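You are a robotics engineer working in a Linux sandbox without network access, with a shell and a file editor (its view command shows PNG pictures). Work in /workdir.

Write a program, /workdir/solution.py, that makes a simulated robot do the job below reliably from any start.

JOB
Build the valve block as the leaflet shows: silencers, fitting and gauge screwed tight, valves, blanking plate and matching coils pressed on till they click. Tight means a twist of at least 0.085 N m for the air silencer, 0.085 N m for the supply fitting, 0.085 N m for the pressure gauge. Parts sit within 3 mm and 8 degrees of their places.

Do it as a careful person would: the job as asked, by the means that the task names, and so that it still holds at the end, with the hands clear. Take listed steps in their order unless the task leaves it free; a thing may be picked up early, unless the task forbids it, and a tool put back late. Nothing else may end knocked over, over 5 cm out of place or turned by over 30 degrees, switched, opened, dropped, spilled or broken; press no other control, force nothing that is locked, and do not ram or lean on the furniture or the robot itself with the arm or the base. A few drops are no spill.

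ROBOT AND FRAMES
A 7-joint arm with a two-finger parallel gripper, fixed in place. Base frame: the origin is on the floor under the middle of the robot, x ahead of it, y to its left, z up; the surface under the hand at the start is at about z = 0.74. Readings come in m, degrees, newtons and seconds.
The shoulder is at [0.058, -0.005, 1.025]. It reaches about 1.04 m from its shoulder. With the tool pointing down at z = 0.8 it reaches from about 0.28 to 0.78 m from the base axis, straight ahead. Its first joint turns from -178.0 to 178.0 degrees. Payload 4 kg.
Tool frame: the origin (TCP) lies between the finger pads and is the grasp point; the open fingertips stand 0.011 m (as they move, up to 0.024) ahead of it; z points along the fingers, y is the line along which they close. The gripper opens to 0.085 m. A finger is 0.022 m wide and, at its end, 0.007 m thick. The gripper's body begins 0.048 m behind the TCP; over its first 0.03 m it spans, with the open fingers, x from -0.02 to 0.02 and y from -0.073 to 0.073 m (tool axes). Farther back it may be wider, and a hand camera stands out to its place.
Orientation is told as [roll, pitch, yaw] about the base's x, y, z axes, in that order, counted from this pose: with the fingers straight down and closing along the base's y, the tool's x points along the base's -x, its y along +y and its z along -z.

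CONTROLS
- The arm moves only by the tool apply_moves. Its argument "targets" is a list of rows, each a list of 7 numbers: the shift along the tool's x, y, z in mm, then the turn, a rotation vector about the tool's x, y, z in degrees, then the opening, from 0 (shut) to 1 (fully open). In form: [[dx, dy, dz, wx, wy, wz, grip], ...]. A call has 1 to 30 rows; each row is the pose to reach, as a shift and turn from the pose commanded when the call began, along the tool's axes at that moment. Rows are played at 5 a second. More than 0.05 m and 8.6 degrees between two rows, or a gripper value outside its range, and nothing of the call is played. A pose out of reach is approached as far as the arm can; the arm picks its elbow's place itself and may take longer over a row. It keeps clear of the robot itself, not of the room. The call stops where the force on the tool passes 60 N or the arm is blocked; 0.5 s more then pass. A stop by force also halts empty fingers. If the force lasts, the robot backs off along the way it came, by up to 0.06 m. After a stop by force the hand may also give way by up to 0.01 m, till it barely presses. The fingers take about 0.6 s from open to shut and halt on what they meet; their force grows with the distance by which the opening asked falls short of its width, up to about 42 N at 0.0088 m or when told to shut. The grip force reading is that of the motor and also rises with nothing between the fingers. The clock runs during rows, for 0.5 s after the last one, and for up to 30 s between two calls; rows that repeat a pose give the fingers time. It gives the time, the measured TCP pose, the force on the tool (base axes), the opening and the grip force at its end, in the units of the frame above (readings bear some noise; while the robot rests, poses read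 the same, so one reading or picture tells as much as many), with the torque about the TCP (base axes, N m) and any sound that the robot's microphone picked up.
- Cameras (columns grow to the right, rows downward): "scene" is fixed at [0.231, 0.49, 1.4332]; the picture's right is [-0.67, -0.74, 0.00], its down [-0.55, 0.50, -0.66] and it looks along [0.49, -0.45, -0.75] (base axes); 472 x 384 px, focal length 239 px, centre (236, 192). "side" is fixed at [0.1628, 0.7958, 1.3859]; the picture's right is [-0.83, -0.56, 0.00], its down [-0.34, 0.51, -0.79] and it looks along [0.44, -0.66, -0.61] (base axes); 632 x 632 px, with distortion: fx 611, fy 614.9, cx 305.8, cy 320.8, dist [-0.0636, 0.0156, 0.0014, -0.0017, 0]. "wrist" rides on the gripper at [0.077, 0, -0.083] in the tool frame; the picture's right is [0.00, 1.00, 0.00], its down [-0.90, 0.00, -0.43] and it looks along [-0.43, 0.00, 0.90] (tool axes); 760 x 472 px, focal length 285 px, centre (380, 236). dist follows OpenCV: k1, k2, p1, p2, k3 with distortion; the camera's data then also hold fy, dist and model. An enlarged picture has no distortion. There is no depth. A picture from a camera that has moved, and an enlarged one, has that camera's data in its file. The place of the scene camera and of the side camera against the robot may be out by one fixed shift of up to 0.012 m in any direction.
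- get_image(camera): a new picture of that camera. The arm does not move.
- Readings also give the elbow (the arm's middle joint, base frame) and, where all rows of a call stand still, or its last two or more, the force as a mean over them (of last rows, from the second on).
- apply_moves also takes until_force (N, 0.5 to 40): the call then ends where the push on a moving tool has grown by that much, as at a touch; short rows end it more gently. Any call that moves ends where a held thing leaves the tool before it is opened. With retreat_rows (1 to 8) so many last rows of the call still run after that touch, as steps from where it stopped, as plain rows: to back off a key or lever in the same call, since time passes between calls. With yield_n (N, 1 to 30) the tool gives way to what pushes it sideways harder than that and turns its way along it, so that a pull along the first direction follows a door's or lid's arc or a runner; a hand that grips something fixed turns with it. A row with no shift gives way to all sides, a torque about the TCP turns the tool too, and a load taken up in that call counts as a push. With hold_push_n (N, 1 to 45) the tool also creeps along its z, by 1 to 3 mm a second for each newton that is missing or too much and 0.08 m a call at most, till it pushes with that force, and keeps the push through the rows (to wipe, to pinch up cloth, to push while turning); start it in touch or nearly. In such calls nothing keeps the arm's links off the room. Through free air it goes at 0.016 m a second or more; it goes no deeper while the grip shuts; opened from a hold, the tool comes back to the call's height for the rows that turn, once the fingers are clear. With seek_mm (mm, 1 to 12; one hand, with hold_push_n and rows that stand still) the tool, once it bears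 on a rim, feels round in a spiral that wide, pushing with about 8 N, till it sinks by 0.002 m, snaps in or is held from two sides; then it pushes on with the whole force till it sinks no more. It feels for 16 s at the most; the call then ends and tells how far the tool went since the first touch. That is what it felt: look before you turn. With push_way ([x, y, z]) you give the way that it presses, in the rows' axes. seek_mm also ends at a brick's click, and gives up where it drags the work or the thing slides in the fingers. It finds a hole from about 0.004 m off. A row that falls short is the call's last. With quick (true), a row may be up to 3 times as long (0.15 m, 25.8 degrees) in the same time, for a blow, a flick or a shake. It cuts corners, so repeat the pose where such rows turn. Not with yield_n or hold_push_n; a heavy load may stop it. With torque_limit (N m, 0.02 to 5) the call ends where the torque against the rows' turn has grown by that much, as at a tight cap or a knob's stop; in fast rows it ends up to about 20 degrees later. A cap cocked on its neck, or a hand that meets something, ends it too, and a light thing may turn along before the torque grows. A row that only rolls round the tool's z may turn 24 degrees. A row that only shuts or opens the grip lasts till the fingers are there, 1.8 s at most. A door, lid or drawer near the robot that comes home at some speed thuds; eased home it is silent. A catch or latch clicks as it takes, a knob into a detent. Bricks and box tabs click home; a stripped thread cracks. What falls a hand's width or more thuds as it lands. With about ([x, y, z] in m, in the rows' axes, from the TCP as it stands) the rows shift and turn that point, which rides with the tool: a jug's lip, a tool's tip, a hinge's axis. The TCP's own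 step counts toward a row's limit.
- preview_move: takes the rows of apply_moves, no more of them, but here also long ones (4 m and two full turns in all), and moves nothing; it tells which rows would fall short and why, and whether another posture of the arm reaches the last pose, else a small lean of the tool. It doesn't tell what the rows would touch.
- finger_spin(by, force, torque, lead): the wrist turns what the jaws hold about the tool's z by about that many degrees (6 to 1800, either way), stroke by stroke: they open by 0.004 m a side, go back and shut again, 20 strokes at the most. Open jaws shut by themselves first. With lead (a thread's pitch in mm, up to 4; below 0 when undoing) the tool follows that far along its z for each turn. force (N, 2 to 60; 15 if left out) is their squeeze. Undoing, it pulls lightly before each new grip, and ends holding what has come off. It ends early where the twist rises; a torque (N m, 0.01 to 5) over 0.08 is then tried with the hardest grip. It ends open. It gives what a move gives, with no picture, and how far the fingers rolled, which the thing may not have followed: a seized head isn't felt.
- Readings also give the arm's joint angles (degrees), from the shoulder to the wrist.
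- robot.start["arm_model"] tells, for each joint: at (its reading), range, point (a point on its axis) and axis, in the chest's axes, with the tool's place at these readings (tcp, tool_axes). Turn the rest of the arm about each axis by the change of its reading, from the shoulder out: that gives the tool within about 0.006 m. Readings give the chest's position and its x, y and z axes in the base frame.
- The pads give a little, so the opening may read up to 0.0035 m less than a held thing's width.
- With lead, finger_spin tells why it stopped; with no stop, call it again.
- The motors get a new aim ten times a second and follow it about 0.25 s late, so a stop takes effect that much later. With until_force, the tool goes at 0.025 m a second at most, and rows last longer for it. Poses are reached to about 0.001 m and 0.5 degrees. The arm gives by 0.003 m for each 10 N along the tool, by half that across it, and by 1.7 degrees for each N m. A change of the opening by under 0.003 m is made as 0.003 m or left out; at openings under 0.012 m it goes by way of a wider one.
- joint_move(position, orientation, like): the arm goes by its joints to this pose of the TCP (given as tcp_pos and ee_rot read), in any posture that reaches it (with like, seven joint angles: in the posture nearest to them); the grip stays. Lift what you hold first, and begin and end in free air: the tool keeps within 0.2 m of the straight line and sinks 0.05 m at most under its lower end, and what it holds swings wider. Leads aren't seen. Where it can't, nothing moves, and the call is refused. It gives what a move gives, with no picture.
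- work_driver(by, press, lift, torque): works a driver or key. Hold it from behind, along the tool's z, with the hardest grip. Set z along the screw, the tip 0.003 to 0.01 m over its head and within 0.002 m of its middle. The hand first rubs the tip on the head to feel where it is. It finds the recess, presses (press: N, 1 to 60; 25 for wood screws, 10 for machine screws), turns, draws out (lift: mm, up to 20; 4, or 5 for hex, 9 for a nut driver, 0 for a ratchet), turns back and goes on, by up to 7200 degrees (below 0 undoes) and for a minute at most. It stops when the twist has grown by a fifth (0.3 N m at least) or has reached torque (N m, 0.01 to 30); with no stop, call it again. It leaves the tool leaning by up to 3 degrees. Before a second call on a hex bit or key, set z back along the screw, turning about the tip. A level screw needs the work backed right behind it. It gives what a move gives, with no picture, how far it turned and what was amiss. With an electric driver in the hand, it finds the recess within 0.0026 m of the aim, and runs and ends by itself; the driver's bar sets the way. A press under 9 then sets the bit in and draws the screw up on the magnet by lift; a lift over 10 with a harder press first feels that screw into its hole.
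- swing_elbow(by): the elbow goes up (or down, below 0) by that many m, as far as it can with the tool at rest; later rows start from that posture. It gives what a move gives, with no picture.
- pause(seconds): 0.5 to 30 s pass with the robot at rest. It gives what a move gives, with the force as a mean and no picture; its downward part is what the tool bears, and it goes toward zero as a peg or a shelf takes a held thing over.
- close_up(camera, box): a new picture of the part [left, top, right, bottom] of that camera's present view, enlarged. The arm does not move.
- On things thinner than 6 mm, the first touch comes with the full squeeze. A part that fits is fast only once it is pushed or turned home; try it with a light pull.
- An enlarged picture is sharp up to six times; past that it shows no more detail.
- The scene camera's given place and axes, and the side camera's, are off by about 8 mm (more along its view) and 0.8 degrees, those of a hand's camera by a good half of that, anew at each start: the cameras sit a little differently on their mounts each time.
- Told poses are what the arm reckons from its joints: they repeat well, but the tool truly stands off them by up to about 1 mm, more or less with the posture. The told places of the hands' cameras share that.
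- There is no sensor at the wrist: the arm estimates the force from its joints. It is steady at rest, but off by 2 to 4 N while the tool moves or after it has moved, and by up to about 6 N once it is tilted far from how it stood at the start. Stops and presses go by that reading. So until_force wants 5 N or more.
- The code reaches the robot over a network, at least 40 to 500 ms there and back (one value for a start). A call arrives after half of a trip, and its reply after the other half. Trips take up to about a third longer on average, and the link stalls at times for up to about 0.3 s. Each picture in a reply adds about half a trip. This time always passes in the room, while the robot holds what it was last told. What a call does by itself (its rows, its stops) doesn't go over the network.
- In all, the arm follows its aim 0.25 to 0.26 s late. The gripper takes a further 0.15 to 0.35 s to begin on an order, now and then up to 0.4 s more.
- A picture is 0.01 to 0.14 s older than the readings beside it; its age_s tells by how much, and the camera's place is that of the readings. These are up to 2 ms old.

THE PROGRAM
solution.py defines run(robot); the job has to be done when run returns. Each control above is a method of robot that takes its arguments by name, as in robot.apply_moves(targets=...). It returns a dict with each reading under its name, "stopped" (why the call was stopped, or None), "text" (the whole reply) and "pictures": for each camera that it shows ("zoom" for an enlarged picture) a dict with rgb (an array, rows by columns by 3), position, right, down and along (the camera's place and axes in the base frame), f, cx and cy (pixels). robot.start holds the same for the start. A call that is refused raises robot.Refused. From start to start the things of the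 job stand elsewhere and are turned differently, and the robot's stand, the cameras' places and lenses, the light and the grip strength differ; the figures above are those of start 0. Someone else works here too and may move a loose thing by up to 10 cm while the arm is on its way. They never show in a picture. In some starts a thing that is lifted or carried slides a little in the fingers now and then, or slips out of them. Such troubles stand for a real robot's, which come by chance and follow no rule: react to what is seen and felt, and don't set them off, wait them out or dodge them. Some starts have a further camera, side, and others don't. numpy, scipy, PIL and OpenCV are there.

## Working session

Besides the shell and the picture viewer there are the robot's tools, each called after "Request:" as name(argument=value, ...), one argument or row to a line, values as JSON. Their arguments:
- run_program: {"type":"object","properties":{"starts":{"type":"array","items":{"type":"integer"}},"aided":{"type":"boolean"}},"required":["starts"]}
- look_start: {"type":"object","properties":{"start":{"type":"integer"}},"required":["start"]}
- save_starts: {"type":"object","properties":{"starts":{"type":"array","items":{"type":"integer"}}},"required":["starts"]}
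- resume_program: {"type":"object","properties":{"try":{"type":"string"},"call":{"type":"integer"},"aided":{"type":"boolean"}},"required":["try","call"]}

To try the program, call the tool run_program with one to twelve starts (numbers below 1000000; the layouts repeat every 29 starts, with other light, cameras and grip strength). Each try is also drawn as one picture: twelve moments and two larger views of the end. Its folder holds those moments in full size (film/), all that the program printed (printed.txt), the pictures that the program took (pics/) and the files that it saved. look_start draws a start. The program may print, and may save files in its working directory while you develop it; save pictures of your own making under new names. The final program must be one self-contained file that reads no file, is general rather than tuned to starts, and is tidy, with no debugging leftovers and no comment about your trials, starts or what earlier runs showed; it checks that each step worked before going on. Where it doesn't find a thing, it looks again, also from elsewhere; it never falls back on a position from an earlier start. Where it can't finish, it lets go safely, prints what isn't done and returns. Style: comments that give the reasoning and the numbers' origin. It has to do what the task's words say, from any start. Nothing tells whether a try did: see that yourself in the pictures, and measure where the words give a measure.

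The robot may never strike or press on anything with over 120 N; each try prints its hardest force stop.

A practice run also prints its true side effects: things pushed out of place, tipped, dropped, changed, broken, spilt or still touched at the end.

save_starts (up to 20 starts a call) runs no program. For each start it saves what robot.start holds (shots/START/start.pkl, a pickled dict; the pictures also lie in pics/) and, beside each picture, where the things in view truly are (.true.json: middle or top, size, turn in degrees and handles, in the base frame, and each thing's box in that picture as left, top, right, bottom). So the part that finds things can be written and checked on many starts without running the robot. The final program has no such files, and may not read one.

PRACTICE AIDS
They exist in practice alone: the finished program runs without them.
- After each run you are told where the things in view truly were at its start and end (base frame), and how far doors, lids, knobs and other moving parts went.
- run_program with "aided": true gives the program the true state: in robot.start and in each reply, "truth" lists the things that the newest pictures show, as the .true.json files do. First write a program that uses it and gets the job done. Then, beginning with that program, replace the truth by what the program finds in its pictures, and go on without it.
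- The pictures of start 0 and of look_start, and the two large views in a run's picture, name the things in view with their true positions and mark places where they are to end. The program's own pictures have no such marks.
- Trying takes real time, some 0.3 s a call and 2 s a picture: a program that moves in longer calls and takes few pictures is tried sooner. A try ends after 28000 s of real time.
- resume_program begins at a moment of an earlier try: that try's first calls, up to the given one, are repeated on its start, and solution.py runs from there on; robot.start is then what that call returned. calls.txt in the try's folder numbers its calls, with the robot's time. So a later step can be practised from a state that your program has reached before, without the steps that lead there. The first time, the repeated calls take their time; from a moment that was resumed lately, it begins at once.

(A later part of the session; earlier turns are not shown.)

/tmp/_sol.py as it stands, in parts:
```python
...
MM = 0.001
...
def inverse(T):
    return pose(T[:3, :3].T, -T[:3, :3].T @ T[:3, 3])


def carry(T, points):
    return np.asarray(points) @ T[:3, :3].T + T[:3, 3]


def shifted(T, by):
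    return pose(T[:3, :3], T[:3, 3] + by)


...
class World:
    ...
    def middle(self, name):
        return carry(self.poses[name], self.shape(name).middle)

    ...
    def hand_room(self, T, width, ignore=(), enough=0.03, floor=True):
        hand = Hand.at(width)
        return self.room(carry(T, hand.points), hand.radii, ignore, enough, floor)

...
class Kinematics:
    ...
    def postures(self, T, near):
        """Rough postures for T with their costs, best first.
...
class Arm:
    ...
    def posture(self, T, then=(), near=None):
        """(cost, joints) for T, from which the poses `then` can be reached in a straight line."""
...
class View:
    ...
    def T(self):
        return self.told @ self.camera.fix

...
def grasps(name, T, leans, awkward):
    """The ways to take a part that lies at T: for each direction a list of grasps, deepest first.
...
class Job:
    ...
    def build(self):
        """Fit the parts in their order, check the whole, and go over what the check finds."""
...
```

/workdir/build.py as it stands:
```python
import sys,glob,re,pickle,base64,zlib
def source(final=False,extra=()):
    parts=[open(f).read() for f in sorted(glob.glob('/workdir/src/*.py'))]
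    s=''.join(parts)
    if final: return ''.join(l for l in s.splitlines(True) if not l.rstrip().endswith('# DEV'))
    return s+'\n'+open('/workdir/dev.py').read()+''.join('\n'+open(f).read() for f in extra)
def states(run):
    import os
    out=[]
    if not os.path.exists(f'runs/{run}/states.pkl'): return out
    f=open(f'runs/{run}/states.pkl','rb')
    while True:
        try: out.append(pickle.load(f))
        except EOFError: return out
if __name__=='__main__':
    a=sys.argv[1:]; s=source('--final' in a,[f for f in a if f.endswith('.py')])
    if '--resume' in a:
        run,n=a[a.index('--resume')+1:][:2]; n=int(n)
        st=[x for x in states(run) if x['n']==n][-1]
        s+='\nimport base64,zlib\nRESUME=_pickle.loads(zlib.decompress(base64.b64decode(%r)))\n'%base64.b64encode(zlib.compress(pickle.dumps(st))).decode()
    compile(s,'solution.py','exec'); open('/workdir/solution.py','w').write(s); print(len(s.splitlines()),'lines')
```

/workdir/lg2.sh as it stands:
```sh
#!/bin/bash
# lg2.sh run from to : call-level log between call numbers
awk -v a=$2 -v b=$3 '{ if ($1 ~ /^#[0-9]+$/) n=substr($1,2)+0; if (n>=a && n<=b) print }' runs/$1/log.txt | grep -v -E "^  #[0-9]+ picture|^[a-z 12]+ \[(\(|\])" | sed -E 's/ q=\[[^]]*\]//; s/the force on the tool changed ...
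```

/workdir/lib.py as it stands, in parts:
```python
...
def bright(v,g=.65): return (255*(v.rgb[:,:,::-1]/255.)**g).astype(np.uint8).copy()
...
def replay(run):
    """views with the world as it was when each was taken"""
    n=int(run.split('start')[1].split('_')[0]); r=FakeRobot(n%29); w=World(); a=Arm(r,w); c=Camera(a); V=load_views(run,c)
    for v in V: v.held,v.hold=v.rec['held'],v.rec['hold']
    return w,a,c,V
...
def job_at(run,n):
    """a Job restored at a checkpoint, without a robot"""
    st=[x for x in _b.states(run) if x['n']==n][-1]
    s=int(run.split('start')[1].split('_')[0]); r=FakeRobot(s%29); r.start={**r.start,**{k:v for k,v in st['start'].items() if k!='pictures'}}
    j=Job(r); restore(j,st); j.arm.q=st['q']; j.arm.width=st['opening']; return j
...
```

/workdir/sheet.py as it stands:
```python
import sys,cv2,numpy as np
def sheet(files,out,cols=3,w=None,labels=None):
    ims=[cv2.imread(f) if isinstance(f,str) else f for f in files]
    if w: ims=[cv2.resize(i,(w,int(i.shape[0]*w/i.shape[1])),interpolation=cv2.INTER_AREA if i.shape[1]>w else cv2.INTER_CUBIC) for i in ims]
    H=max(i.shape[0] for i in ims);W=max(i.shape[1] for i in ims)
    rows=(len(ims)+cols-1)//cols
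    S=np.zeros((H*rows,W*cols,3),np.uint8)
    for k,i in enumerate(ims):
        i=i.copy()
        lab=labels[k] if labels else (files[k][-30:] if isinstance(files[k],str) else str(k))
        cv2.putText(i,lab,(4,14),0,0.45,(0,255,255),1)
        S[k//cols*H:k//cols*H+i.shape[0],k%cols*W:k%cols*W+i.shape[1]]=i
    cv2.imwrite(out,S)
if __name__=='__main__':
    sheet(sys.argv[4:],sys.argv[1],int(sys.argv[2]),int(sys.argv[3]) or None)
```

Request:
run_program(
  starts=[0,1,2,3,5,10,14,26],
)

```text
start 0: the program ran to its end; ended at 1625 s after 622 calls; force stops 0; side effects: none; picture: runs/013_start0/film.png
truly, at the start (base frame, m): valve manifold middle [0.631, 0.19, 0.756], turned 46.0 degrees; air silencer middle [0.612, 0.355, 0.748], turned -112.0 degrees; air silencer middle [0.648, 0.559, 0.748], turned 143.0 degrees; supply fitting middle [0.548, 0.348, 0.749], turned 96.0 degrees; pressure gauge middle [0.566, 0.559, 0.76], turned -76.0 degrees; blue valve middle [0.743, -0.219, 0.75], turned -105.0 degrees; red valve middle [0.625, -0.168, 0.751], turned -139.0 degrees; yellow valve middle [0.862, -0.08, 0.75], turned 175.0 degrees; blanking plate middle [0.678, -0.022, 0.759], turned -90.0 degrees; blue solenoid coil middle [0.563, -0.062, 0.753], turned -53.0 degrees; red solenoid coil middle [0.536, 0.024, 0.753], turned 11.0 degrees; yellow solenoid coil middle [0.593, 0.022, 0.753], turned 118.0 degrees; red module box middle [0.493, -0.485, 0.753], turned -88.0 degrees; blue module box middle [0.393, -0.485, 0.753], turned -92.0 degrees; label feeder middle [0.664, -0.56, 0.777], turned -90.0 degrees; yellow module box middle [0.493, -0.615, 0.753], turned -94.0 degrees
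truly, at the end (base frame, m): valve manifold middle [0.631, 0.189, 0.756], turned 46.0 degrees; air silencer middle [0.535, 0.129, 0.785], turned 110.0 degrees; air silencer middle [0.572, 0.093, 0.785], turned 78.0 degrees; supply fitting middle [0.607, 0.129, 0.782], turned 106.0 degrees; pressure gauge middle [0.571, 0.164, 0.79], turned 127.0 degrees; blue valve middle [0.621, 0.181, 0.796], turned 46.0 degrees; red valve middle [0.649, 0.209, 0.796], turned 46.0 degrees; yellow valve middle [0.677, 0.238, 0.797], turned 46.0 degrees; blanking plate middle [0.704, 0.267, 0.776], turned -134.0 degrees; blue solenoid coil middle [0.605, 0.196, 0.815], turned -31.0 degrees; red solenoid coil middle [0.633, 0.225, 0.815], turned 30.0 degrees; yellow solenoid coil middle [0.661, 0.254, 0.815], turned 138.0 degrees; valve holder middle [0.678, -0.045, 0.747], turned -90.0 degrees; valve block leaflet middle [0.867, 0.22, 0.873], turned -90.0 degrees
The valve block is built.

start 1: the program ran to its end; ended at 811 s after 386 calls; force stops 0; side effects: none; picture: runs/013_start1/film.png
truly, at the start (base frame, m): valve manifold middle [0.697, 0.125, 0.756], turned 85.0 degrees; air silencer middle [0.55, 0.505, 0.748], turned -169.0 degrees; air silencer middle [0.846, 0.408, 0.748], turned 58.0 degrees; supply fitting middle [0.6, 0.272, 0.749], turned 7.0 degrees; pressure gauge middle [0.699, 0.513, 0.76], turned 73.0 degrees; blue valve middle [0.686, -0.324, 0.75], turned -94.0 degrees; red valve middle [0.571, -0.057, 0.75], turned 35.0 degrees; yellow valve middle [0.556, 0.122, 0.75], turned 33.0 degrees; blanking plate middle [0.793, -0.189, 0.752], turned 149.0 degrees; blue solenoid coil middle [0.541, -0.163, 0.753], turned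 22.0 degrees; red solenoid coil middle [0.604, -0.261, 0.753], turned 154.0 degrees; yellow solenoid coil middle [0.548, -0.261, 0.753], turned 73.0 degrees; blue module box middle [0.393, -0.585, 0.753], turned -92.0 degrees; red module box middle [0.493, -0.585, 0.753], turned -88.0 degrees; valve holder middle [0.678, -0.145, 0.747], turned -90.0 degrees
truly, at the end (base frame, m): valve manifold middle [0.697, 0.125, 0.756], turned 85.0 degrees; air silencer middle [0.661, 0.018, 0.785], turned -4.0 degrees; air silencer middle [0.846, 0.408, 0.748], turned 58.0 degrees; supply fitting middle [0.6, 0.272, 0.749], turned 7.0 degrees; pressure gauge middle [0.699, 0.513, 0.76], turned 73.0 degrees; blue valve middle [0.686, -0.324, 0.75], turned -94.0 degrees; red valve middle [0.571, -0.057, 0.75], turned 35.0 degrees; yellow valve middle [0.556, 0.122, 0.75], turned 33.0 degrees; blanking plate middle [0.793, -0.189, 0.752], turned 149.0 degrees; blue solenoid coil middle [0.541, -0.163, 0.753], turned 22.0 degrees; red solenoid coil middle [0.604, -0.261, 0.753], turned 154.0 degrees; yellow solenoid coil middle [0.548, -0.261, 0.753], turned 73.0 degrees; fitting holder middle [0.643, 0.36, 0.747], turned -90.0 degrees; valve block leaflet middle [0.872, 0.141, 0.873], turned -90.0 degrees
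Giving up: the silencer 2 could not be fitted (there is no room to take the silencer 2).
Not done: silencer 2, fitting, gauge, blue valve, red valve, yellow valve, plate, blue coil, red coil, yellow coil

start 2: the program ran to its end; ended at 2371 s after 1045 calls; force stops 0; side effects: none; picture: runs/013_start2/film.png
truly, at the start (base frame, m): valve manifold middle [0.673, 0.047, 0.756], turned -100.0 degrees; air silencer middle [0.696, 0.331, 0.748], turned -91.0 degrees; air silencer middle [0.535, 0.178, 0.748], turned 109.0 degrees; supply fitting middle [0.538, 0.076, 0.749], turned -130.0 degrees; pressure gauge middle [0.582, 0.381, 0.76], turned 79.0 degrees; blue valve middle [0.769, -0.409, 0.75], turned 20.0 degrees; red valve middle [0.53, -0.107, 0.75], turned -114.0 degrees; yellow valve middle [0.569, -0.194, 0.75], turned -2.0 degrees; blanking plate middle [0.531, -0.284, 0.752], turned 117.0 degrees; blue solenoid coil middle [0.527, 0.122, 0.753], turned -111.0 degrees; red solenoid coil middle [0.539, 0.003, 0.753], turned 21.0 degrees; yellow solenoid coil middle [0.483, -0.212, 0.753], turned -85.0 degrees; valve holder middle [0.678, -0.245, 0.747], turned -90.0 degrees
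truly, at the end (base frame, m): valve manifold middle [0.673, 0.047, 0.756], turned -100.0 degrees; air silencer middle [0.72, 0.15, 0.785], turned 110.0 degrees; air silencer middle [0.669, 0.159, 0.785], turned 25.0 degrees; supply fitting middle [0.605, 0.273, 0.764], turned 168.0 degrees; pressure gauge middle [0.582, 0.381, 0.76], turned 79.0 degrees; blue valve middle [0.769, -0.409, 0.75], turned 20.0 degrees; red valve middle [0.53, -0.107, 0.75], turned -114.0 degrees; yellow valve middle [0.569, -0.194, 0.75], turned -2.0 degrees; blanking plate middle [0.531, -0.284, 0.752], turned 117.0 degrees; blue solenoid coil middle [0.527, 0.122, 0.753], turned -111.0 degrees; red solenoid coil middle [0.539, 0.003, 0.753], turned 21.0 degrees; yellow solenoid coil middle [0.483, -0.212, 0.753], turned -85.0 degrees; fitting holder middle [0.643, 0.26, 0.747], turned -90.0 degrees; valve block leaflet middle [0.861, 0.041, 0.873], turned -90.0 degrees
Giving up: the fitting could not be fitted (the fitting was not found).
Not done: fitting, gauge, blue valve, red valve, yellow valve, plate, blue coil, red coil, yellow coil

start 3: the program ran to its end; ended at 60 s after 66 calls; force stops 0; side effects: none; picture: runs/013_start3/film.png
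truly, at the start (base frame, m): valve manifold middle [0.648, 0.02, 0.756], turned -90.0 degrees; air silencer middle [0.668, 0.277, 0.748], turned -177.0 degrees; air silencer middle [0.718, 0.324, 0.748], turned -36.0 degrees; supply fitting middle [0.511, 0.227, 0.749], turned 165.0 degrees; pressure gauge middle [0.797, 0.332, 0.76], turned -11.0 degrees; blue valve middle [0.624, -0.16, 0.779], turned -45.0 degrees; red valve middle [0.545, -0.22, 0.773], turned -4.0 degrees; yellow valve middle [0.527, 0.126, 0.75], turned -95.0 degrees; blanking plate middle [0.503, -0.058, 0.752], turned -39.0 degrees; blue solenoid coil middle [0.524, -0.418, 0.753], turned -148.0 degrees; red solenoid coil middle [0.738, -0.3, 0.753], turned -89.0 degrees; yellow solenoid coil middle [0.561, 0.04, 0.753], turned 96.0 degrees; valve holder middle [0.631, -0.243, 0.747], turned -89.0 degrees
truly, at the end (base frame, m): valve manifold middle [0.648, 0.02, 0.756], turned -90.0 degrees; air silencer middle [0.668, 0.277, 0.748], turned -177.0 degrees; air silencer middle [0.718, 0.324, 0.748], turned -36.0 degrees; supply fitting middle [0.511, 0.227, 0.749], turned 165.0 degrees; pressure gauge middle [0.797, 0.332, 0.76], turned -11.0 degrees; blue valve middle [0.624, -0.16, 0.779], turned -45.0 degrees; red valve middle [0.545, -0.22, 0.773], turned -4.0 degrees; yellow valve middle [0.527, 0.126, 0.75], turned -95.0 degrees; blanking plate middle [0.503, -0.058, 0.752], turned -39.0 degrees; blue solenoid coil middle [0.524, -0.418, 0.753], turned -148.0 degrees; red solenoid coil middle [0.738, -0.3, 0.753], turned -89.0 degrees; yellow solenoid coil middle [0.561, 0.04, 0.753], turned 96.0 degrees
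Giving up: there is no free way for the arm.
Not done: silencer 1, silencer 2, fitting, gauge, blue valve, red valve, yellow valve, plate, blue coil, red coil, yellow coil

start 5: the program ran to its end; ended at 1361 s after 575 calls; force stops 0; side effects: none; picture: runs/013_start5/film.png
truly, at the start (base frame, m): valve manifold middle [0.412, 0.5, 0.756], turned -44.0 degrees; air silencer middle [0.232, 0.52, 0.748], turned 85.0 degrees; air silencer middle [0.307, 0.417, 0.748], turned -84.0 degrees; supply fitting middle [0.151, 0.753, 0.749], turned 57.0 degrees; pressure gauge middle [0.232, 0.713, 0.76], turned 153.0 degrees; blue valve middle [0.669, 0.188, 0.754], turned -64.0 degrees; red valve middle [0.576, 0.09, 0.75], turned 62.0 degrees; yellow valve middle [0.642, 0.326, 0.755], turned 63.0 degrees; blanking plate middle [0.367, 0.393, 0.752], turned -40.0 degrees; blue solenoid coil middle [0.228, 0.431, 0.753], turned 141.0 degrees; red solenoid coil middle [0.459, 0.24, 0.753], turned 144.0 degrees; yellow solenoid coil middle [0.378, 0.316, 0.753], turned -159.0 degrees; fitting holder middle [0.2, 0.638, 0.747], turned -45.0 degrees
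truly, at the end (base frame, m): valve manifold middle [0.406, 0.493, 0.756], turned -48.0 degrees; air silencer middle [0.352, 0.593, 0.785], turned 167.0 degrees; air silencer middle [0.314, 0.558, 0.785], turned 164.0 degrees; supply fitting middle [0.347, 0.521, 0.782], turned -137.0 degrees; pressure gauge middle [0.384, 0.555, 0.79], turned -45.0 degrees; blue valve middle [0.399, 0.504, 0.796], turned -48.0 degrees; red valve middle [0.426, 0.475, 0.796], turned -48.0 degrees; yellow valve middle [0.453, 0.445, 0.797], turned -48.0 degrees; blanking plate middle [0.479, 0.415, 0.776], turned -48.0 degrees; blue solenoid coil middle [0.415, 0.519, 0.815], turned 152.0 degrees; red solenoid coil middle [0.442, 0.489, 0.815], turned 162.0 degrees; yellow solenoid coil middle [0.469, 0.46, 0.815], turned -121.0 degrees; valve holder middle [0.6, 0.274, 0.747], turned -36.0 degrees; valve block leaflet middle [0.516, 0.642, 0.873], turned -47.0 degrees
The valve block is built.

start 10: the program ran to its end; ended at 1521 s after 634 calls; force stops 0; side effects: none; picture: runs/013_start10/film.png
truly, at the start (base frame, m): valve manifold middle [0.734, 0.058, 0.756], turned -89.0 degrees; air silencer middle [0.632, 0.075, 0.748], turned -155.0 degrees; air silencer middle [0.587, 0.317, 0.748], turned 144.0 degrees; supply fitting middle [0.574, 0.082, 0.749], turned 91.0 degrees; pressure gauge middle [0.644, -0.018, 0.76], turned -81.0 degrees; blue valve middle [0.604, -0.323, 0.75], turned -156.0 degrees; red valve middle [0.725, -0.297, 0.757], turned -89.0 degrees; yellow valve middle [0.59, 0.184, 0.75], turned 78.0 degrees; blanking plate middle [0.872, -0.304, 0.752], turned 51.0 degrees; blue solenoid coil middle [0.576, -0.092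, 0.753], turned 34.0 degrees; red solenoid coil middle [0.595, -0.235, 0.753], turned -115.0 degrees; yellow solenoid coil middle [0.584, -0.168, 0.753], turned -151.0 degrees; valve holder middle [0.728, -0.195, 0.747], turned -90.0 degrees
truly, at the end (base frame, m): valve manifold middle [0.735, 0.059, 0.756], turned -91.0 degrees; air silencer middle [0.763, 0.168, 0.785], turned 94.0 degrees; air silencer middle [0.711, 0.169, 0.785], turned 33.0 degrees; supply fitting middle [0.711, 0.119, 0.782], turned 119.0 degrees; pressure gauge middle [0.761, 0.118, 0.79], turned -150.0 degrees; blue valve middle [0.737, 0.072, 0.797], turned -91.0 degrees; red valve middle [0.736, 0.032, 0.797], turned -91.0 degrees; yellow valve middle [0.736, -0.008, 0.797], turned -91.0 degrees; blanking plate middle [0.735, -0.048, 0.776], turned 90.0 degrees; blue solenoid coil middle [0.759, 0.071, 0.815], turned 58.0 degrees; red solenoid coil middle [0.758, 0.031, 0.815], turned -65.0 degrees; yellow solenoid coil middle [0.758, -0.009, 0.815], turned -126.0 degrees; valve holder middle [0.725, -0.197, 0.747], turned -89.0 degrees; valve block leaflet middle [0.912, 0.115, 0.873], turned -93.0 degrees
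The valve block is built.

start 14: the program ran to its end; ended at 1650 s after 751 calls; force stops 0; side effects: none; picture: runs/013_start14/film.png
truly, at the start (base frame, m): valve manifold middle [0.586, 0.02, 0.756], turned -90.0 degrees; air silencer middle [0.47, 0.154, 0.748], turned 146.0 degrees; air silencer middle [0.423, 0.273, 0.748], turned 148.0 degrees; supply fitting middle [0.392, -0.001, 0.749], turned 96.0 degrees; pressure gauge middle [0.67, 0.31, 0.76], turned 161.0 degrees; blue valve middle [0.469, -0.41, 0.75], turned 119.0 degrees; red valve middle [0.69, -0.359, 0.75], turned 176.0 degrees; yellow valve middle [0.49, -0.179, 0.75], turned 134.0 degrees; blanking plate middle [0.463, 0.035, 0.752], turned -45.0 degrees; blue solenoid coil middle [0.428, -0.089, 0.753], turned -62.0 degrees; red solenoid coil middle [0.445, -0.324, 0.753], turned -32.0 degrees; yellow solenoid coil middle [0.494, -0.314, 0.753], turned -110.0 degrees; fitting holder middle [0.543, 0.26, 0.747], turned -90.0 degrees; valve block leaflet middle [0.761, 0.048, 0.873], turned -88.0 degrees
truly, at the end (base frame, m): valve manifold middle [0.582, 0.016, 0.756], turned -89.0 degrees; air silencer middle [0.608, 0.127, 0.785], turned -149.0 degrees; air silencer middle [0.556, 0.126, 0.785], turned 2.0 degrees; supply fitting middle [0.556, 0.076, 0.782], turned -119.0 degrees; pressure gauge middle [0.606, 0.077, 0.79], turned 93.0 degrees; blue valve middle [0.584, 0.029, 0.797], turned -89.0 degrees; red valve middle [0.584, -0.011, 0.797], turned -89.0 degrees; yellow valve middle [0.585, -0.051, 0.797], turned -89.0 degrees; blanking plate middle [0.585, -0.091, 0.776], turned -89.0 degrees; blue solenoid coil middle [0.606, 0.03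, 0.815], turned -60.0 degrees; red solenoid coil middle [0.606, -0.01, 0.815], turned 2.0 degrees; yellow solenoid coil middle [0.607, -0.051, 0.815], turned -75.0 degrees; valve block leaflet middle [0.761, 0.048, 0.873], turned -88.0 degrees; valve holder middle [0.578, -0.245, 0.747], turned -90.0 degrees; fitting holder middle [0.543, 0.263, 0.747], turned -89.0 degrees
The valve block is built.

start 26: the program ran to its end; ended at 1417 s after 558 calls; force stops 0; side effects: none; picture: runs/013_start26/film.png
truly, at the start (base frame, m): valve manifold middle [0.636, 0.12, 0.756], turned -90.0 degrees; air silencer middle [0.694, 0.382, 0.748], turned 5.0 degrees; air silencer middle [0.621, 0.48, 0.748], turned -154.0 degrees; supply fitting middle [0.659, 0.282, 0.749], turned 170.0 degrees; pressure gauge middle [0.538, 0.251, 0.76], turned -47.0 degrees; blue valve middle [0.51, -0.029, 0.75], turned 107.0 degrees; red valve middle [0.508, -0.322, 0.75], turned 55.0 degrees; yellow valve middle [0.508, 0.122, 0.75], turned -157.0 degrees; blanking plate middle [0.757, -0.167, 0.752], turned 7.0 degrees; blue solenoid coil middle [0.673, -0.283, 0.753], turned 33.0 degrees; red solenoid coil middle [0.514, -0.191, 0.753], turned 146.0 degrees; yellow solenoid coil middle [0.508, -0.125, 0.753], turned -120.0 degrees; valve holder middle [0.628, -0.145, 0.747], turned -90.0 degrees
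truly, at the end (base frame, m): valve manifold middle [0.635, 0.119, 0.756], turned -90.0 degrees; air silencer middle [0.611, 0.23, 0.785], turned 0.0 degrees; air silencer middle [0.663, 0.229, 0.785], turned 29.0 degrees; supply fitting middle [0.611, 0.18, 0.782], turned 0.0 degrees; pressure gauge middle [0.661, 0.179, 0.79], turned -146.0 degrees; blue valve middle [0.637, 0.132, 0.796], turned -90.0 degrees; red valve middle [0.636, 0.092, 0.797], turned -90.0 degrees; yellow valve middle [0.636, 0.052, 0.797], turned -91.0 degrees; blanking plate middle [0.635, 0.012, 0.776], turned 90.0 degrees; blue solenoid coil middle [0.659, 0.132, 0.815], turned 58.0 degrees; red solenoid coil middle [0.658, 0.092, 0.815], turned 180.0 degrees; yellow solenoid coil middle [0.658, 0.052, 0.815], turned -92.0 degrees; valve holder middle [0.627, -0.144, 0.747], turned -90.0 degrees; valve block leaflet middle [0.817, 0.12, 0.873], turned -90.0 degrees
The valve block is built.
```

```bash
cd /workdir && mkdir -p keep && cp solution.py keep/sol013.py
for s in 0 5 10 14 26; do echo "-- $s"; grep -E "TROUBLE|REFUSED|SLID|felt|pulled|== final" runs/013_start$s/log.txt | cut -c1-130; done; tail -1 runs/013_start2/log.txt | cut -c1-80; grep -h picture runs/013_start2/log.txt | tail -1
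```

```text
-- 0
REFUSED joint_move {'position': [0.6, -0.21, 0.85], 'like': [-34.45, 37.31, -20.39, 104.44, 49.12, 18.59, 11.43]} it found no way 
REFUSED joint_move {'position': [0.62, -0.19, 0.9], 'like': [-17.12, 34.55, -12.84, 97.77, 50.43, 35.6, 15.71]} it found no way th
hold red valve SLID 0.74 0.92 0.86 [-0.5  1.1  0. ] [-1.4  1.1  1.4] [ 0.  -0.8 -0. ]
== final []
-- 5
felt 7.4 [ 3.9 -2.7]
hold fitting SLID 0.69 0.79 0.56 [-0.6  0.3  0. ] [-1.8  0.1  1.1] [-0.  -5.4  0. ]
felt 7.5 [ 4.9 -2.5]
hold fitting SLID 0.7 0.85 0.56 [-1.5  1.8 -0. ] [-3.9  0.1  3.1] [ 0.  -8.3 -0. ]
felt 8.2 [-1.   3.7]
TROUBLE the fitting did not go into its place
hold fitting SLID 0.88 0.94 0.51 [-2.5 -0.4 -0. ] [-4.5 -0.   2.1] [-0.  -5.8  0. ]
felt 1.0 [1.2 0.3]
felt 7.5 [-1.3 -4.6]
felt 6.6 [-1.3 -2.5]
hold plate SLID 0.81 0.99 0.74 [ 0.5 -0.2  0. ] [-0.4  0.   2.1] [ 0.  -1.1  0. ]
== final []
-- 10
TROUBLE the silencer 1 is not as it was
TROUBLE the silencer 2 was not gripped as planned
hold silencer 2 SLID 0.94 0.99 0.63 [0.1 0.5 0. ] [-0.6  0.5  2.6] [ 0.   4.7 -0. ]
hold silencer 2 SLID 0.95 1.0 0.6 [-0.8  0.5 -0. ] [ 0.6  0.4 -3.4] [-0.  -0.3 -0. ]
TROUBLE the fitting slipped out of the fingers
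felt -2.9 [ 5.9 -2.2]
felt 4.6 [0.6 0.9]
hold blue valve SLID 0.82 0.97 0.97 [-0.9 -0.2  0. ] [-0.3  0.4  4.7] [-0.   4.8  0. ]
felt -0.6 [-2.  -1.7]
felt 6.4 [-2.1  0.5]
hold yellow valve SLID 0.72 0.95 0.96 [-0.1  1.7 -0. ] [ 2.8 -0.1 -0.7] [-0.   3.8  0. ]
felt -1.7 [-1.6 -5.2]
== final []
-- 14
hold fitting SLID 0.97 0.98 0.53 [0.8 0.6 0. ] [-0.9  0.1 -0.9] [ 0.  -3.9  0. ]
felt 10.4 [-5.   8.4]
felt 5.9 [-3.2 -4.1]
felt 2.6 [ 0.8 -3. ]
TROUBLE the fitting was not found
REFUSED joint_move {'position': [0.53, 0.26, 0.86], 'like': [8.21, 35.89, -34.22, 106.5, 53.58, 31.54, 29.82]} it found no way the
REFUSED joint_move {'position': [0.53, 0.26, 0.9], 'like': [8.27, 29.81, -32.98, 108.63, 51.36, 28.97, 29.32]} it found no way the
REFUSED joint_move {'position': [0.5, 0.24, 0.85], 'like': [52.92, 40.65, -2.43, 109.28, 67.8, 51.45, 39.91]} it found no way ther
hold fitting SLID 0.52 0.98 0.7 [ 1.1 -0.8  0. ] [ 4.1 -0.7  5.9] [ 0.  -1.6 -0. ]
felt -1.5 [ 3.9 -3.1]
felt 3.8 [-6.4 -3.9]
TROUBLE the blue valve slipped out of the fingers
TROUBLE the blue valve slipped out of the fingers
TROUBLE the arm was stopped on its way
TROUBLE the red coil slipped out of the fingers
== final []
-- 26
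hold fitting SLID 0.58 0.99 0.65 [0.4 1.2 0. ] [2.4 0.5 4. ] [-0. -2.  0.]
hold gauge SLID 0.95 0.96 0.89 [1.  0.8 0. ] [-2.1  0.5  1.4] [ 0. -3. -0.]
hold red valve SLID 0.91 0.98 0.97 [-0.4  0.5 -0. ] [0.6 0.5 2. ] [ 0.  3. -0.]
felt -1.3 [-2.3  5.7]
felt 7.2 [-3.2 -0.3]
== final []
TROUBLE the fitting was not found
  #1045 picture 570 f=1474.2 real=3278
```

View /workdir/runs/013_start14/film.png

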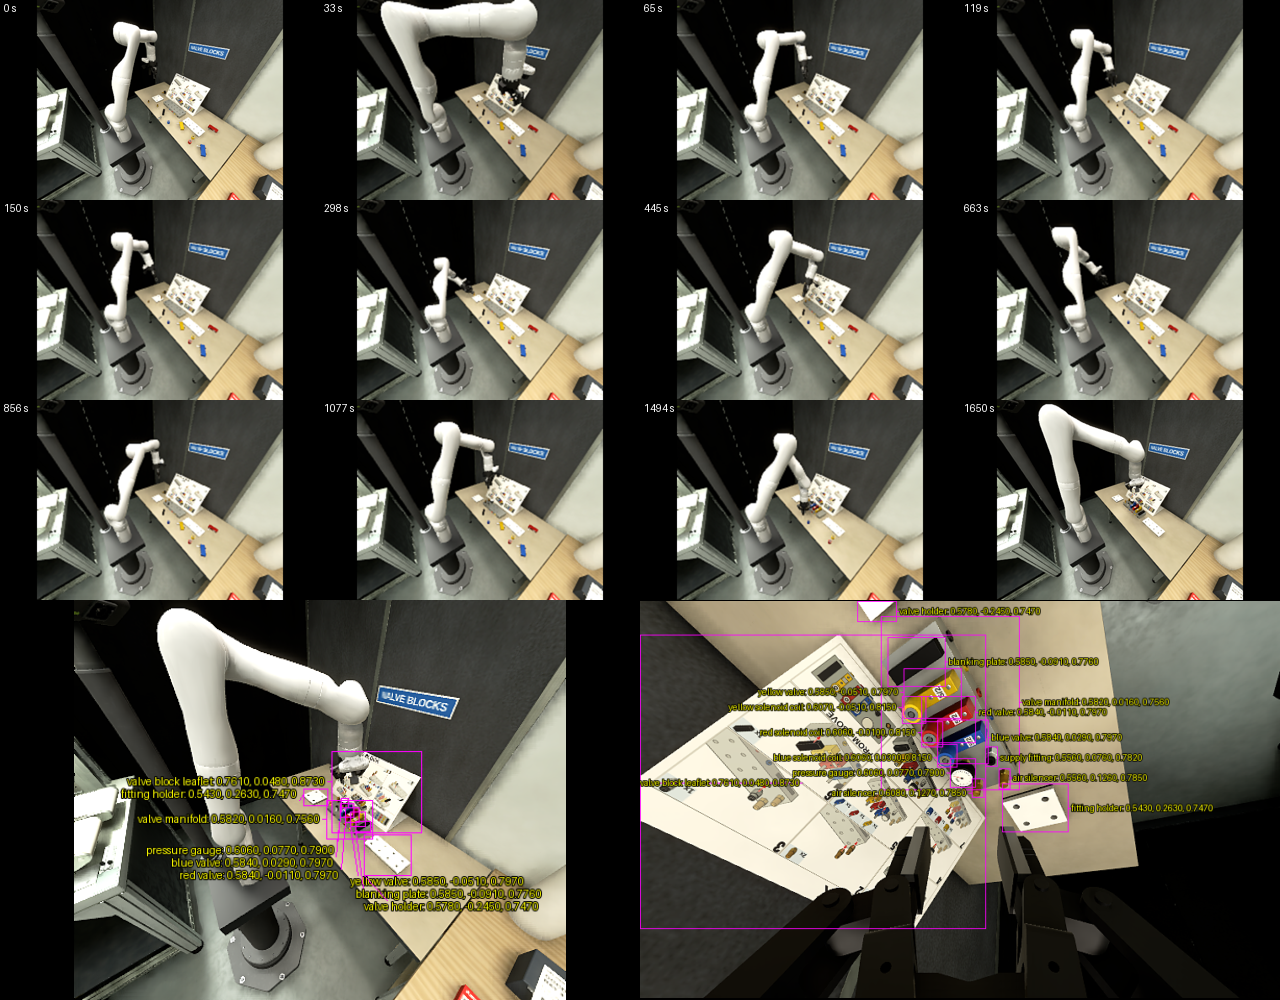

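```bash
cd /workdir && ./lg2.sh 013_start3 50 70 150; tail -12 runs/013_start3/log.txt | grep -E "^[a-z]" | cut -c1-200; sed -n '/== move fitting -> fitting holder/,$p' runs/013_start2/log.txt | grep -v "^  #" | head -14 | cut -c1-200
```

```text
== move fitting -> fitting holder cost 3.0 lean 60 w 20 [0.6723 0.2898 0.7471]
pre-grasp fitting 0.95 1.0 [ 1.8 -1.3  0.   0.   0.  -0.2]
TROUBLE the fitting slipped out of the fingers
== checkpoint 235 fitting
block found manifold [1.0, 0.99, 0.48, 0.1] 0.89 0.8 0.0
fitting [(0.49, 0.65, [0.628, 0.218, 0.744], 69), (0.43, 0.57, [0.628, 0.239, 0.75], 83), (0.42, 0.52, [0.603, 0.219, 0.743], 55)]
fitting [(0.38, 0.48, [0.602, 0.276, 0.754], 78), (0.37, 0.48, [0.604, 0.275, 0.751], 66), (0.29, 0.37, [0.685, 0.301, 0.747], 76)]
blue valve [(0.76, 0.78, [0.769, -0.408, 0.75], 89), (0.66, 0.63, [0.769, -0.408, 0.751], 86), (0.64, 0.63, [0.769, -0.408, 0.751], 88)]
red valve [(0.8, 0.84, [0.529, -0.107, 0.75], 90), (0.71, 0.73, [0.529, -0.107, 0.75], 89), (0.7, 0.72, [0.529, -0.107, 0.75], 89)]
yellow valve [(0.76, 0.77, [0.568, -0.194, 0.75], 90), (0.75, 0.75, [0.568, -0.194, 0.75], 90), (0.68, 0.65, [0.568, -0.194, 0.75], 90)]
plate [(0.9, 0.93, [0.53, -0.284, 0.752], 2), (0.74, 0.73, [0.526, -0.286, 0.751], 1), (0.67, 0.67, [0.53, -0.284, 0.75], 34)]
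gauge [(0.87, 0.92, [0.582, 0.381, 0.759], 90), (0.87, 0.91, [0.582, 0.381, 0.759], 90), (0.5, 0.2, [0.578, 0.362, 0.757], 6)]
blue coil [(0.8, 0.92, [0.526, 0.122, 0.753], 0), (0.61, 0.74, [0.641, 0.064, 0.757], 8)]
red coil [(0.86, 0.93, [0.539, 0.003, 0.753], 1), (0.29, 0.27, [0.539, 0.012, 0.768], 3)]
```

```bash
cd /workdir && ./lg2.sh 013_start3 18 70 130 | tail -12; grep -E "t=" runs/013_start3/log.txt | tail -3 | grep -o "q=.*"; ./lg2.sh 013_start2 224 236 130; python3 - <<'EOF'
from lib import *
w,a,c,V=replay('013_start2')
vs=[v for v in V if 226<v.rec['n']<256]; print([v.rec['n'] for v in vs])
sheet([bright(v,.6) for v in vs[:6]],'v/a.png',3,560,labels=[str(v.rec['n']) for v in vs[:6]])
EOF
```

```text
 #37 t=50.8 jm p=[0.4034, -0.1466, 1.3201] r=[-0.1, 32.4, 160.1] F=[1.1, -1.9, 0.2] w=85.3 err[0.3 0.1 0.2] 
REFUSED jm {'position': [0.4, -0.15, 1.22], 'like': [-25.69, -14.28, 0.21, 95.49, -3.41, 66.38, 6.37]} it found no way there; noth
 #38 t=53.1 jm p=[0.4038, -0.1462, 1.4195] r=[0.0, 32.4, 160.1] F=[1.1, 0.4, -1.2] w=85.3 err[ 0.1 0.6 -0.3] 
 #39 t=53.9 jm p=[0.4037, -0.1462, 1.4194] r=[0.0, 32.4, 160.1] F=[1.3, 0.5, -1.3] w=85.3 err[ 0.3 0.6 -0.5] 
 #40 t=54.8 jm p=[0.4038, -0.1462, 1.4194] r=[0.0, 32.4, 160.1] F=[1.2, 0.3, -1.2] w=85.3 err[ 0.7 0.5 -0.4] 
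REFUSED jm {'position': [0.4, -0.15, 1.22], 'like': [-25.69, -14.28, 0.21, 95.49, -3.41, 66.38, 6.37]} it found no way there; noth
 #41 t=55.9 jm p=[0.4038, -0.1462, 1.4194] r=[-0.1, 32.4, 160.1] F=[1.4, 0.6, -1.3] w=85.3 err[-0.1 0.1 0.2] 
 #42 t=57.9 jm p=[0.4178, -0.1534, 1.3316] r=[-0.6, 32.5, 159.8] F=[3.5, -0.8, 1.1] w=85.3 err[-0.1 0.1 -0.2] 
REFUSED jm {'position': [0.4, -0.15, 1.22], 'like': [-25.69, -14.28, 0.21, 95.49, -3.41, 66.38, 6.37]} it found no way there; noth
 #43 t=58.9 jm p=[0.4176, -0.1533, 1.3319] r=[-0.6, 32.5, 159.8] F=[3.3, -0.9, 1.3] w=85.3 err[-0.2 0.5 0.2] 
 #44 t=60.3 jm p=[0.414, -0.1516, 1.2778] r=[-0.6, 32.5, 159.8] F=[2.9, 0.1, -1.6] w=85.3 err[-0.4 0.4 -0.3] 
REFUSED jm {'position': [0.4, -0.15, 1.22], 'like': [-25.69, -14.28, 0.21, 95.49, -3.41, 66.38, 6.37]} it found no way there; noth
q=[-22, -7, 3, 69, -3, 86, 5] 
q=[-22, -7, 3, 69, -3, 86, 5] 
q=[-22, -11, 3, 82, -3, 76, 5] 
 #224 t=650.2 am 4 p=[0.4729, 0.1925, 0.951] r=[30.1, 7.1, -176.1] F=[-0.9, 1.5, -1.5] w=26.9 err[ 0.3 -0.2 0. ] 
 #225 t=652.9 jm p=[0.484, 0.1613, 0.904] r=[34.5, -9.1, -137.6] F=[0.5, 1.1, -1.1] w=26.9 err[-0.5 -0.4 0. ] 
 #226 t=655.8 jm p=[0.4967, 0.1308, 0.8566] r=[24.1, -27.3, -93.7] F=[0.6, 2.2, -1.2] w=26.9 err[ 0.5 -0.2 0. ] 
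 #227 t=658.9 jm p=[0.5078, 0.1005, 0.8091] r=[0.1, -29.9, -39.6] F=[0.2, 2.1, -0.6] w=26.9 err[-0.2 0.2 -0.1] 
pre-grasp fitting 0.95 1.0 [ 1.8 -1.3 0. 0. 0. -0.2]
 #229 t=660.8 am 1 p=[0.5188, 0.0919, 0.7894] r=[0.1, -29.9, -39.7] F=[0.1, 1.9, -1.9] w=26.9 err[ 0.3 0.1 -0.4] 
 #230 t=662.6 am 1 {'until_force': 10} p=[0.5263, 0.0847, 0.77] r=[0.1, -29.9, -39.7] F=[0.5, 1.8, -2.4] w=26.9 err[-0.9 0. -0.3] 
 #231 t=664.8 am 4 p=[0.5268, 0.0849, 0.7729] r=[0.3, -30.1, -39.8] F=[0.3, 2.2, 1.5] w=16.4 err[-0.4 0.2 2.6] 
 #232 t=666.3 am 3 p=[0.5268, 0.0845, 0.8005] r=[0.2, -29.9, -39.7] F=[0.6, 1.7, -1.8] w=16.4 err[-0.4 -0.2 0.2] 
 #233 t=668.5 jm p=[0.5271, 0.0845, 0.8608] r=[0.2, -29.9, -39.7] F=[0.0, 2.6, -2.1] w=16.4 err[ 0.1 -0.3 0. ] 
 #234 t=671.9 jm p=[0.5902, 0.1817, 0.8603] r=[19.3, 17.1, -87.6] F=[1.8, 2.9, -1.7] w=16.4 err[-0.2 -0. -0.4] 
 #235 t=674.5 jm p=[0.5898, 0.2519, 0.8305] r=[14.7, 31.7, -104.3] F=[1.9, 2.3, -2.2] w=0.0 err[-64. -26.7 -30.2] stopped: the hel
TROUBLE the fitting slipped out of the fingers
== checkpoint 235 fitting
 #236 t=677.4 jm p=[0.604, 0.1332, 0.9228] r=[10.2, 17.0, -129.9] F=[2.0, 1.1, -1.0] w=0.0 err[ 0.2 -0.1 0.4] 
[228, 238, 240, 242, 244, 246, 251, 252, 254, 255]
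```

View /workdir/v/a.png

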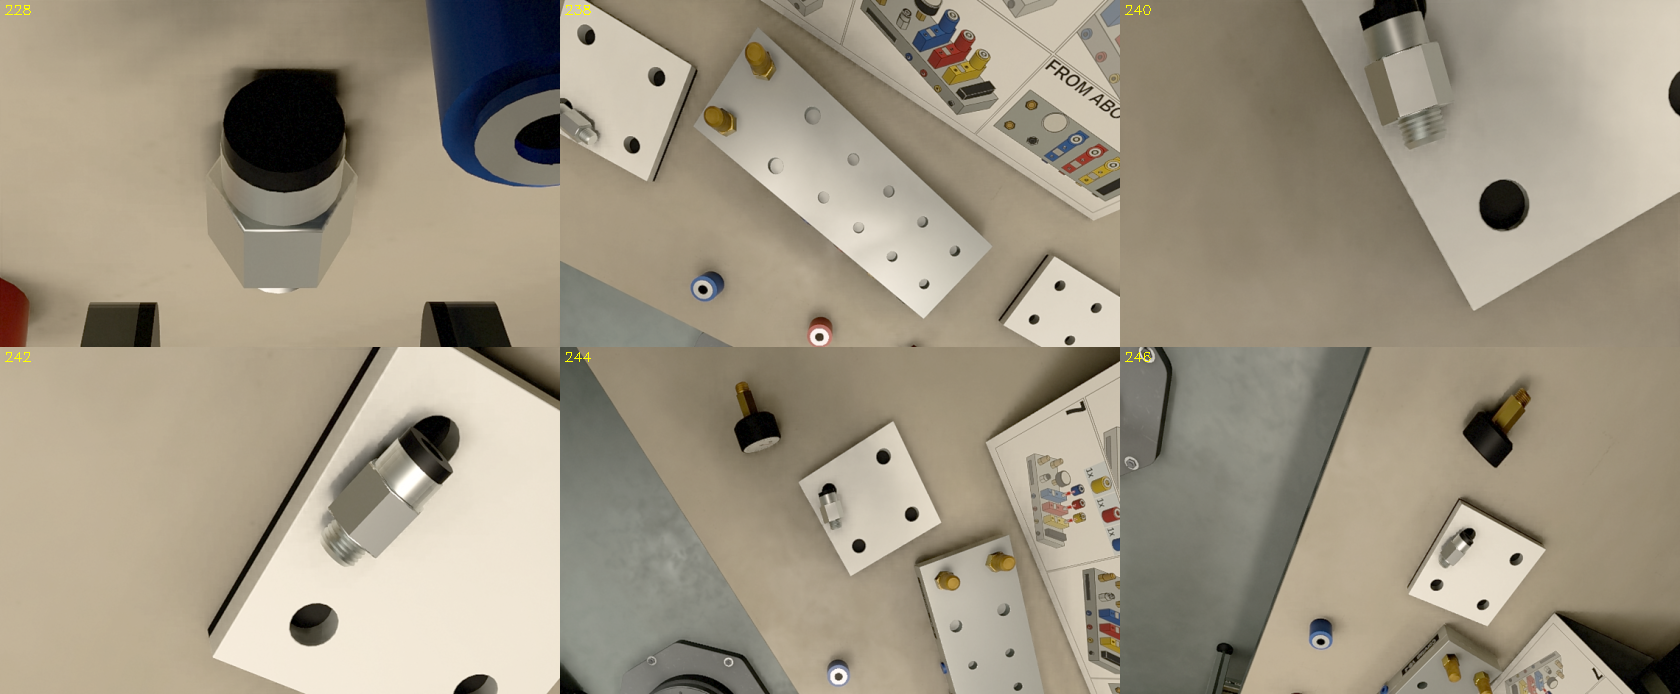

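```bash
cd /workdir && grep -E "checkpoint" runs/013_start1/log.txt | sed -n 3,4p; python3 - <<'EOF'
from lib import *
import build
k=[s['n'] for s in build.states('013_start1') if s['label']=='silencer 2'][1]
j=job_at('013_start1',k); n='silencer 2'; w=j.world; T=w.poses[n]; a=j.arm; P=j.planner
print(w.middle(n),T[:3,2].round(2), carry(inverse(w.bench),w.middle(n)), carry(inverse(w.poses['leaflet']),w.middle(n)))
for aw in (False,True):
  for d in grasps(n,T,(0, 30, 45, 60, 75, 90, 105, 120, 135, 150, 180),aw):
    tool=T@d[0].tool
    if a.kin.postures(tool,a.q):
        print(aw,round(d[0].width/MM),tool[:3,2].round(2),tool[:3,0].round(2),[round(w.hand_room(T@x.tool,x.width,[n],floor=False)/MM) for x in d][::3],[round(w.hand_room(T@x.tool,x.width,list(w.poses))/MM) for x in d], bool(a.posture(tool)),bool(a.posture(tool,[shifted(tool,.01*Z)])))
EOF
```

```text
== checkpoint 95 silencer 1
== checkpoint 120 silencer 2
[0.845  0.4069 0.7488] [ 0.84 -0.53 -0.07] [-0.2963  0.1234  0.0087] [-0.2658  0.0692  0.0087]
False 42 [ 0.37  0.67 -0.64] [0.39 0.52 0.76] [-48, -46] [-8, -6, -4, -2] True True
False 42 [ 0.37  0.67 -0.64] [-0.39 -0.52 -0.76] [-47, -46] [-8, -6, -4, -2] True True
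True 16 [ 0.56  0.06 -0.82] [ 0.65 -0.65  0.4 ] [-2, -3] [-8, -6, -4, -2, -1, 0] True True
True 16 [ 0.56  0.06 -0.82] [-0.65  0.65 -0.4 ] [-3, -3] [-8, -6, -4, -2, -1, 0] True True
True 16 [ 0.71 -0.11 -0.69] [ 0.48 -0.64  0.6 ] [5, 5] [-11, -8, -6, -5, -3, -2] True True
True 16 [ 0.71 -0.11 -0.69] [-0.48  0.64 -0.6 ] [5, 5] [-11, -8, -6, -5, -3, -2] True True
True 16 [ 0.81 -0.27 -0.52] [ 0.28 -0.59  0.75] [12, 13] [-12, -10, -8, -7, -5, -4] True True
True 16 [ 0.81 -0.27 -0.52] [-0.28  0.59 -0.75] [-8, -4] [-17, -14, -12, -11, -10, -9] True True
True 18 [ 0.56  0.06 -0.82] [ 0.65 -0.65  0.4 ] [7, 8] [-7, -5, -3, -1, 0, 1] True True
True 18 [ 0.56  0.06 -0.82] [-0.65  0.65 -0.4 ] [7, 8] [-7, -5, -3, -1, 0, 1] True True
True 18 [ 0.71 -0.11 -0.69] [ 0.48 -0.64  0.6 ] [17, 15] [-10, -7, -5, -4, -2, -2] True True
True 18 [ 0.71 -0.11 -0.69] [-0.48  0.64 -0.6 ] [0, 4] [-10, -7, -5, -4, -2, -2] True True
True 18 [ 0.81 -0.27 -0.52] [ 0.28 -0.59  0.75] [7, 11] [-12, -9, -7, -6, -4, -3] True True
True 18 [ 0.81 -0.27 -0.52] [-0.28  0.59 -0.75] [-12, -10] [-16, -13, -11, -10, -8, -7] True True
True 16 [ 0.48  0.37 -0.8 ] [ 0.75 -0.65  0.14] [-24, -20] [-7, -5, -3, -2, -1, 0] True True
True 16 [ 0.48  0.37 -0.8 ] [-0.75  0.65 -0.14] [-16, -15] [-7, -5, -3, -2, -1, 0] True True
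True 16 [ 0.65  0.19 -0.73] [ 0.6  -0.72  0.34] [-7, -8] [-10, -7, -6, -5, -3, -3] True True
True 16 [ 0.65  0.19 -0.73] [-0.6   0.72 -0.34] [-7, -6] [-10, -7, -6, -5, -3, -3] True True
True 16 [ 0.78 -0.   -0.62] [ 0.41 -0.75  0.52] [2, 2] [-12, -9, -8, -7, -5, -5] True True
True 16 [ 0.78 -0.   -0.62] [-0.41  0.75 -0.52] [3, 1] [-12, -9, -8, -7, -5, -5] True True
True 18 [ 0.27  0.53 -0.81] [ 0.84 -0.53 -0.07] [-43, -39] [-6, -3, -2, 0, 1, 2] True True
True 18 [ 0.27  0.53 -0.81] [-0.84  0.53  0.07] [-19, -17] [-6, -3, -2, 0, 1, 2] True True
True 18 [ 0.48  0.37 -0.8 ] [ 0.75 -0.65  0.14] [-11, -6] [-7, -4, -3, -1, 0, 1] True True
True 18 [ 0.48  0.37 -0.8 ] [-0.75  0.65 -0.14] [-5, -3] [-7, -4, -3, -1, 0, 1] True True
True 18 [ 0.65  0.19 -0.73] [ 0.6  -0.72  0.34] [4, 3] [-9, -7, -5, -4, -3, -2] True True
True 18 [ 0.65  0.19 -0.73] [-0.6   0.72 -0.34] [3, 4] [-9, -7, -5, -4, -3, -2] True True
True 18 [ 0.78 -0.   -0.62] [ 0.41 -0.75  0.52] [12, 11] [-11, -9, -7, -6, -5, -4] True True
True 18 [ 0.78 -0.   -0.62] [-0.41  0.75 -0.52] [-2, 2] [-11, -9, -7, -6, -5, -4] True True
True 16 [ 0.37  0.67 -0.64] [ 0.84 -0.53 -0.07] [-59, -55] [-9, -7, -5, -5, -4, -3] True True
True 16 [ 0.37  0.67 -0.64] [-0.84  0.53  0.07] [-36, -32] [-9, -7, -5, -5, -4, -3] True True
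True 16 [ 0.58  0.51 -0.64] [ 0.72 -0.69  0.1 ] [-26, -22] [-9, -7, -6, -5, -4, -3] True True
True 16 [ 0.58  0.51 -0.64] [-0.72  0.69 -0.1 ] [-16, -15] [-9, -7, -6, -5, -4, -3] True True
True 16 [ 0.74  0.32 -0.59] [ 0.55 -0.8   0.26] [-8, -11] [-11, -9, -8, -7, -6, -5] True True
True 16 [ 0.74  0.32 -0.59] [-0.55  0.8  -0.26] [-7, -11] [-11, -9, -8, -7, -6, -5] True True
True 16 [ 0.86  0.1  -0.5 ] [ 0.33 -0.85  0.4 ] [-1, -2] [-13, -11, -10, -9, -8, -7] True True
True 16 [ 0.86  0.1  -0.5 ] [-0.33  0.85 -0.4 ] [0, -1] [-13, -11, -10, -9, -8, -7] True True
True 18 [ 0.37  0.67 -0.64] [ 0.84 -0.53 -0.07] [-46, -42] [-8, -6, -5, -4, -3, -2] True True
True 18 [ 0.37  0.67 -0.64] [-0.84  0.53  0.07] [-23, -19] [-8, -6, -5, -4, -3, -2] True True
True 18 [ 0.58  0.51 -0.64] [ 0.72 -0.69  0.1 ] [-13, -10] [-9, -7, -5, -4, -3, -3] True True
True 18 [ 0.58  0.51 -0.64] [-0.72  0.69 -0.1 ] [-9, -10] [-9, -7, -5, -4, -3, -3] True True
True 18 [ 0.74  0.32 -0.59] [ 0.55 -0.8   0.26] [0, 0] [-10, -8, -7, -6, -5, -5] True True
True 18 [ 0.74  0.32 -0.59] [-0.55  0.8  -0.26] [-1, -1] [-10, -8, -7, -6, -5, -5] True True
True 18 [ 0.86  0.1  -0.5 ] [ 0.33 -0.85  0.4 ] [9, 9] [-12, -10, -9, -8, -7, -6] True True
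True 18 [ 0.86  0.1  -0.5 ] [-0.33  0.85 -0.4 ] [-3, 0] [-12, -10, -9, -8, -7, -6] True True
True 42 [ 0.37  0.67 -0.64] [0.39 0.52 0.76] [-48, -46] [-8, -6, -4, -2] True True
True 42 [ 0.37  0.67 -0.64] [-0.39 -0.52 -0.76] [-47, -46] [-8, -6, -4, -2] True True
```

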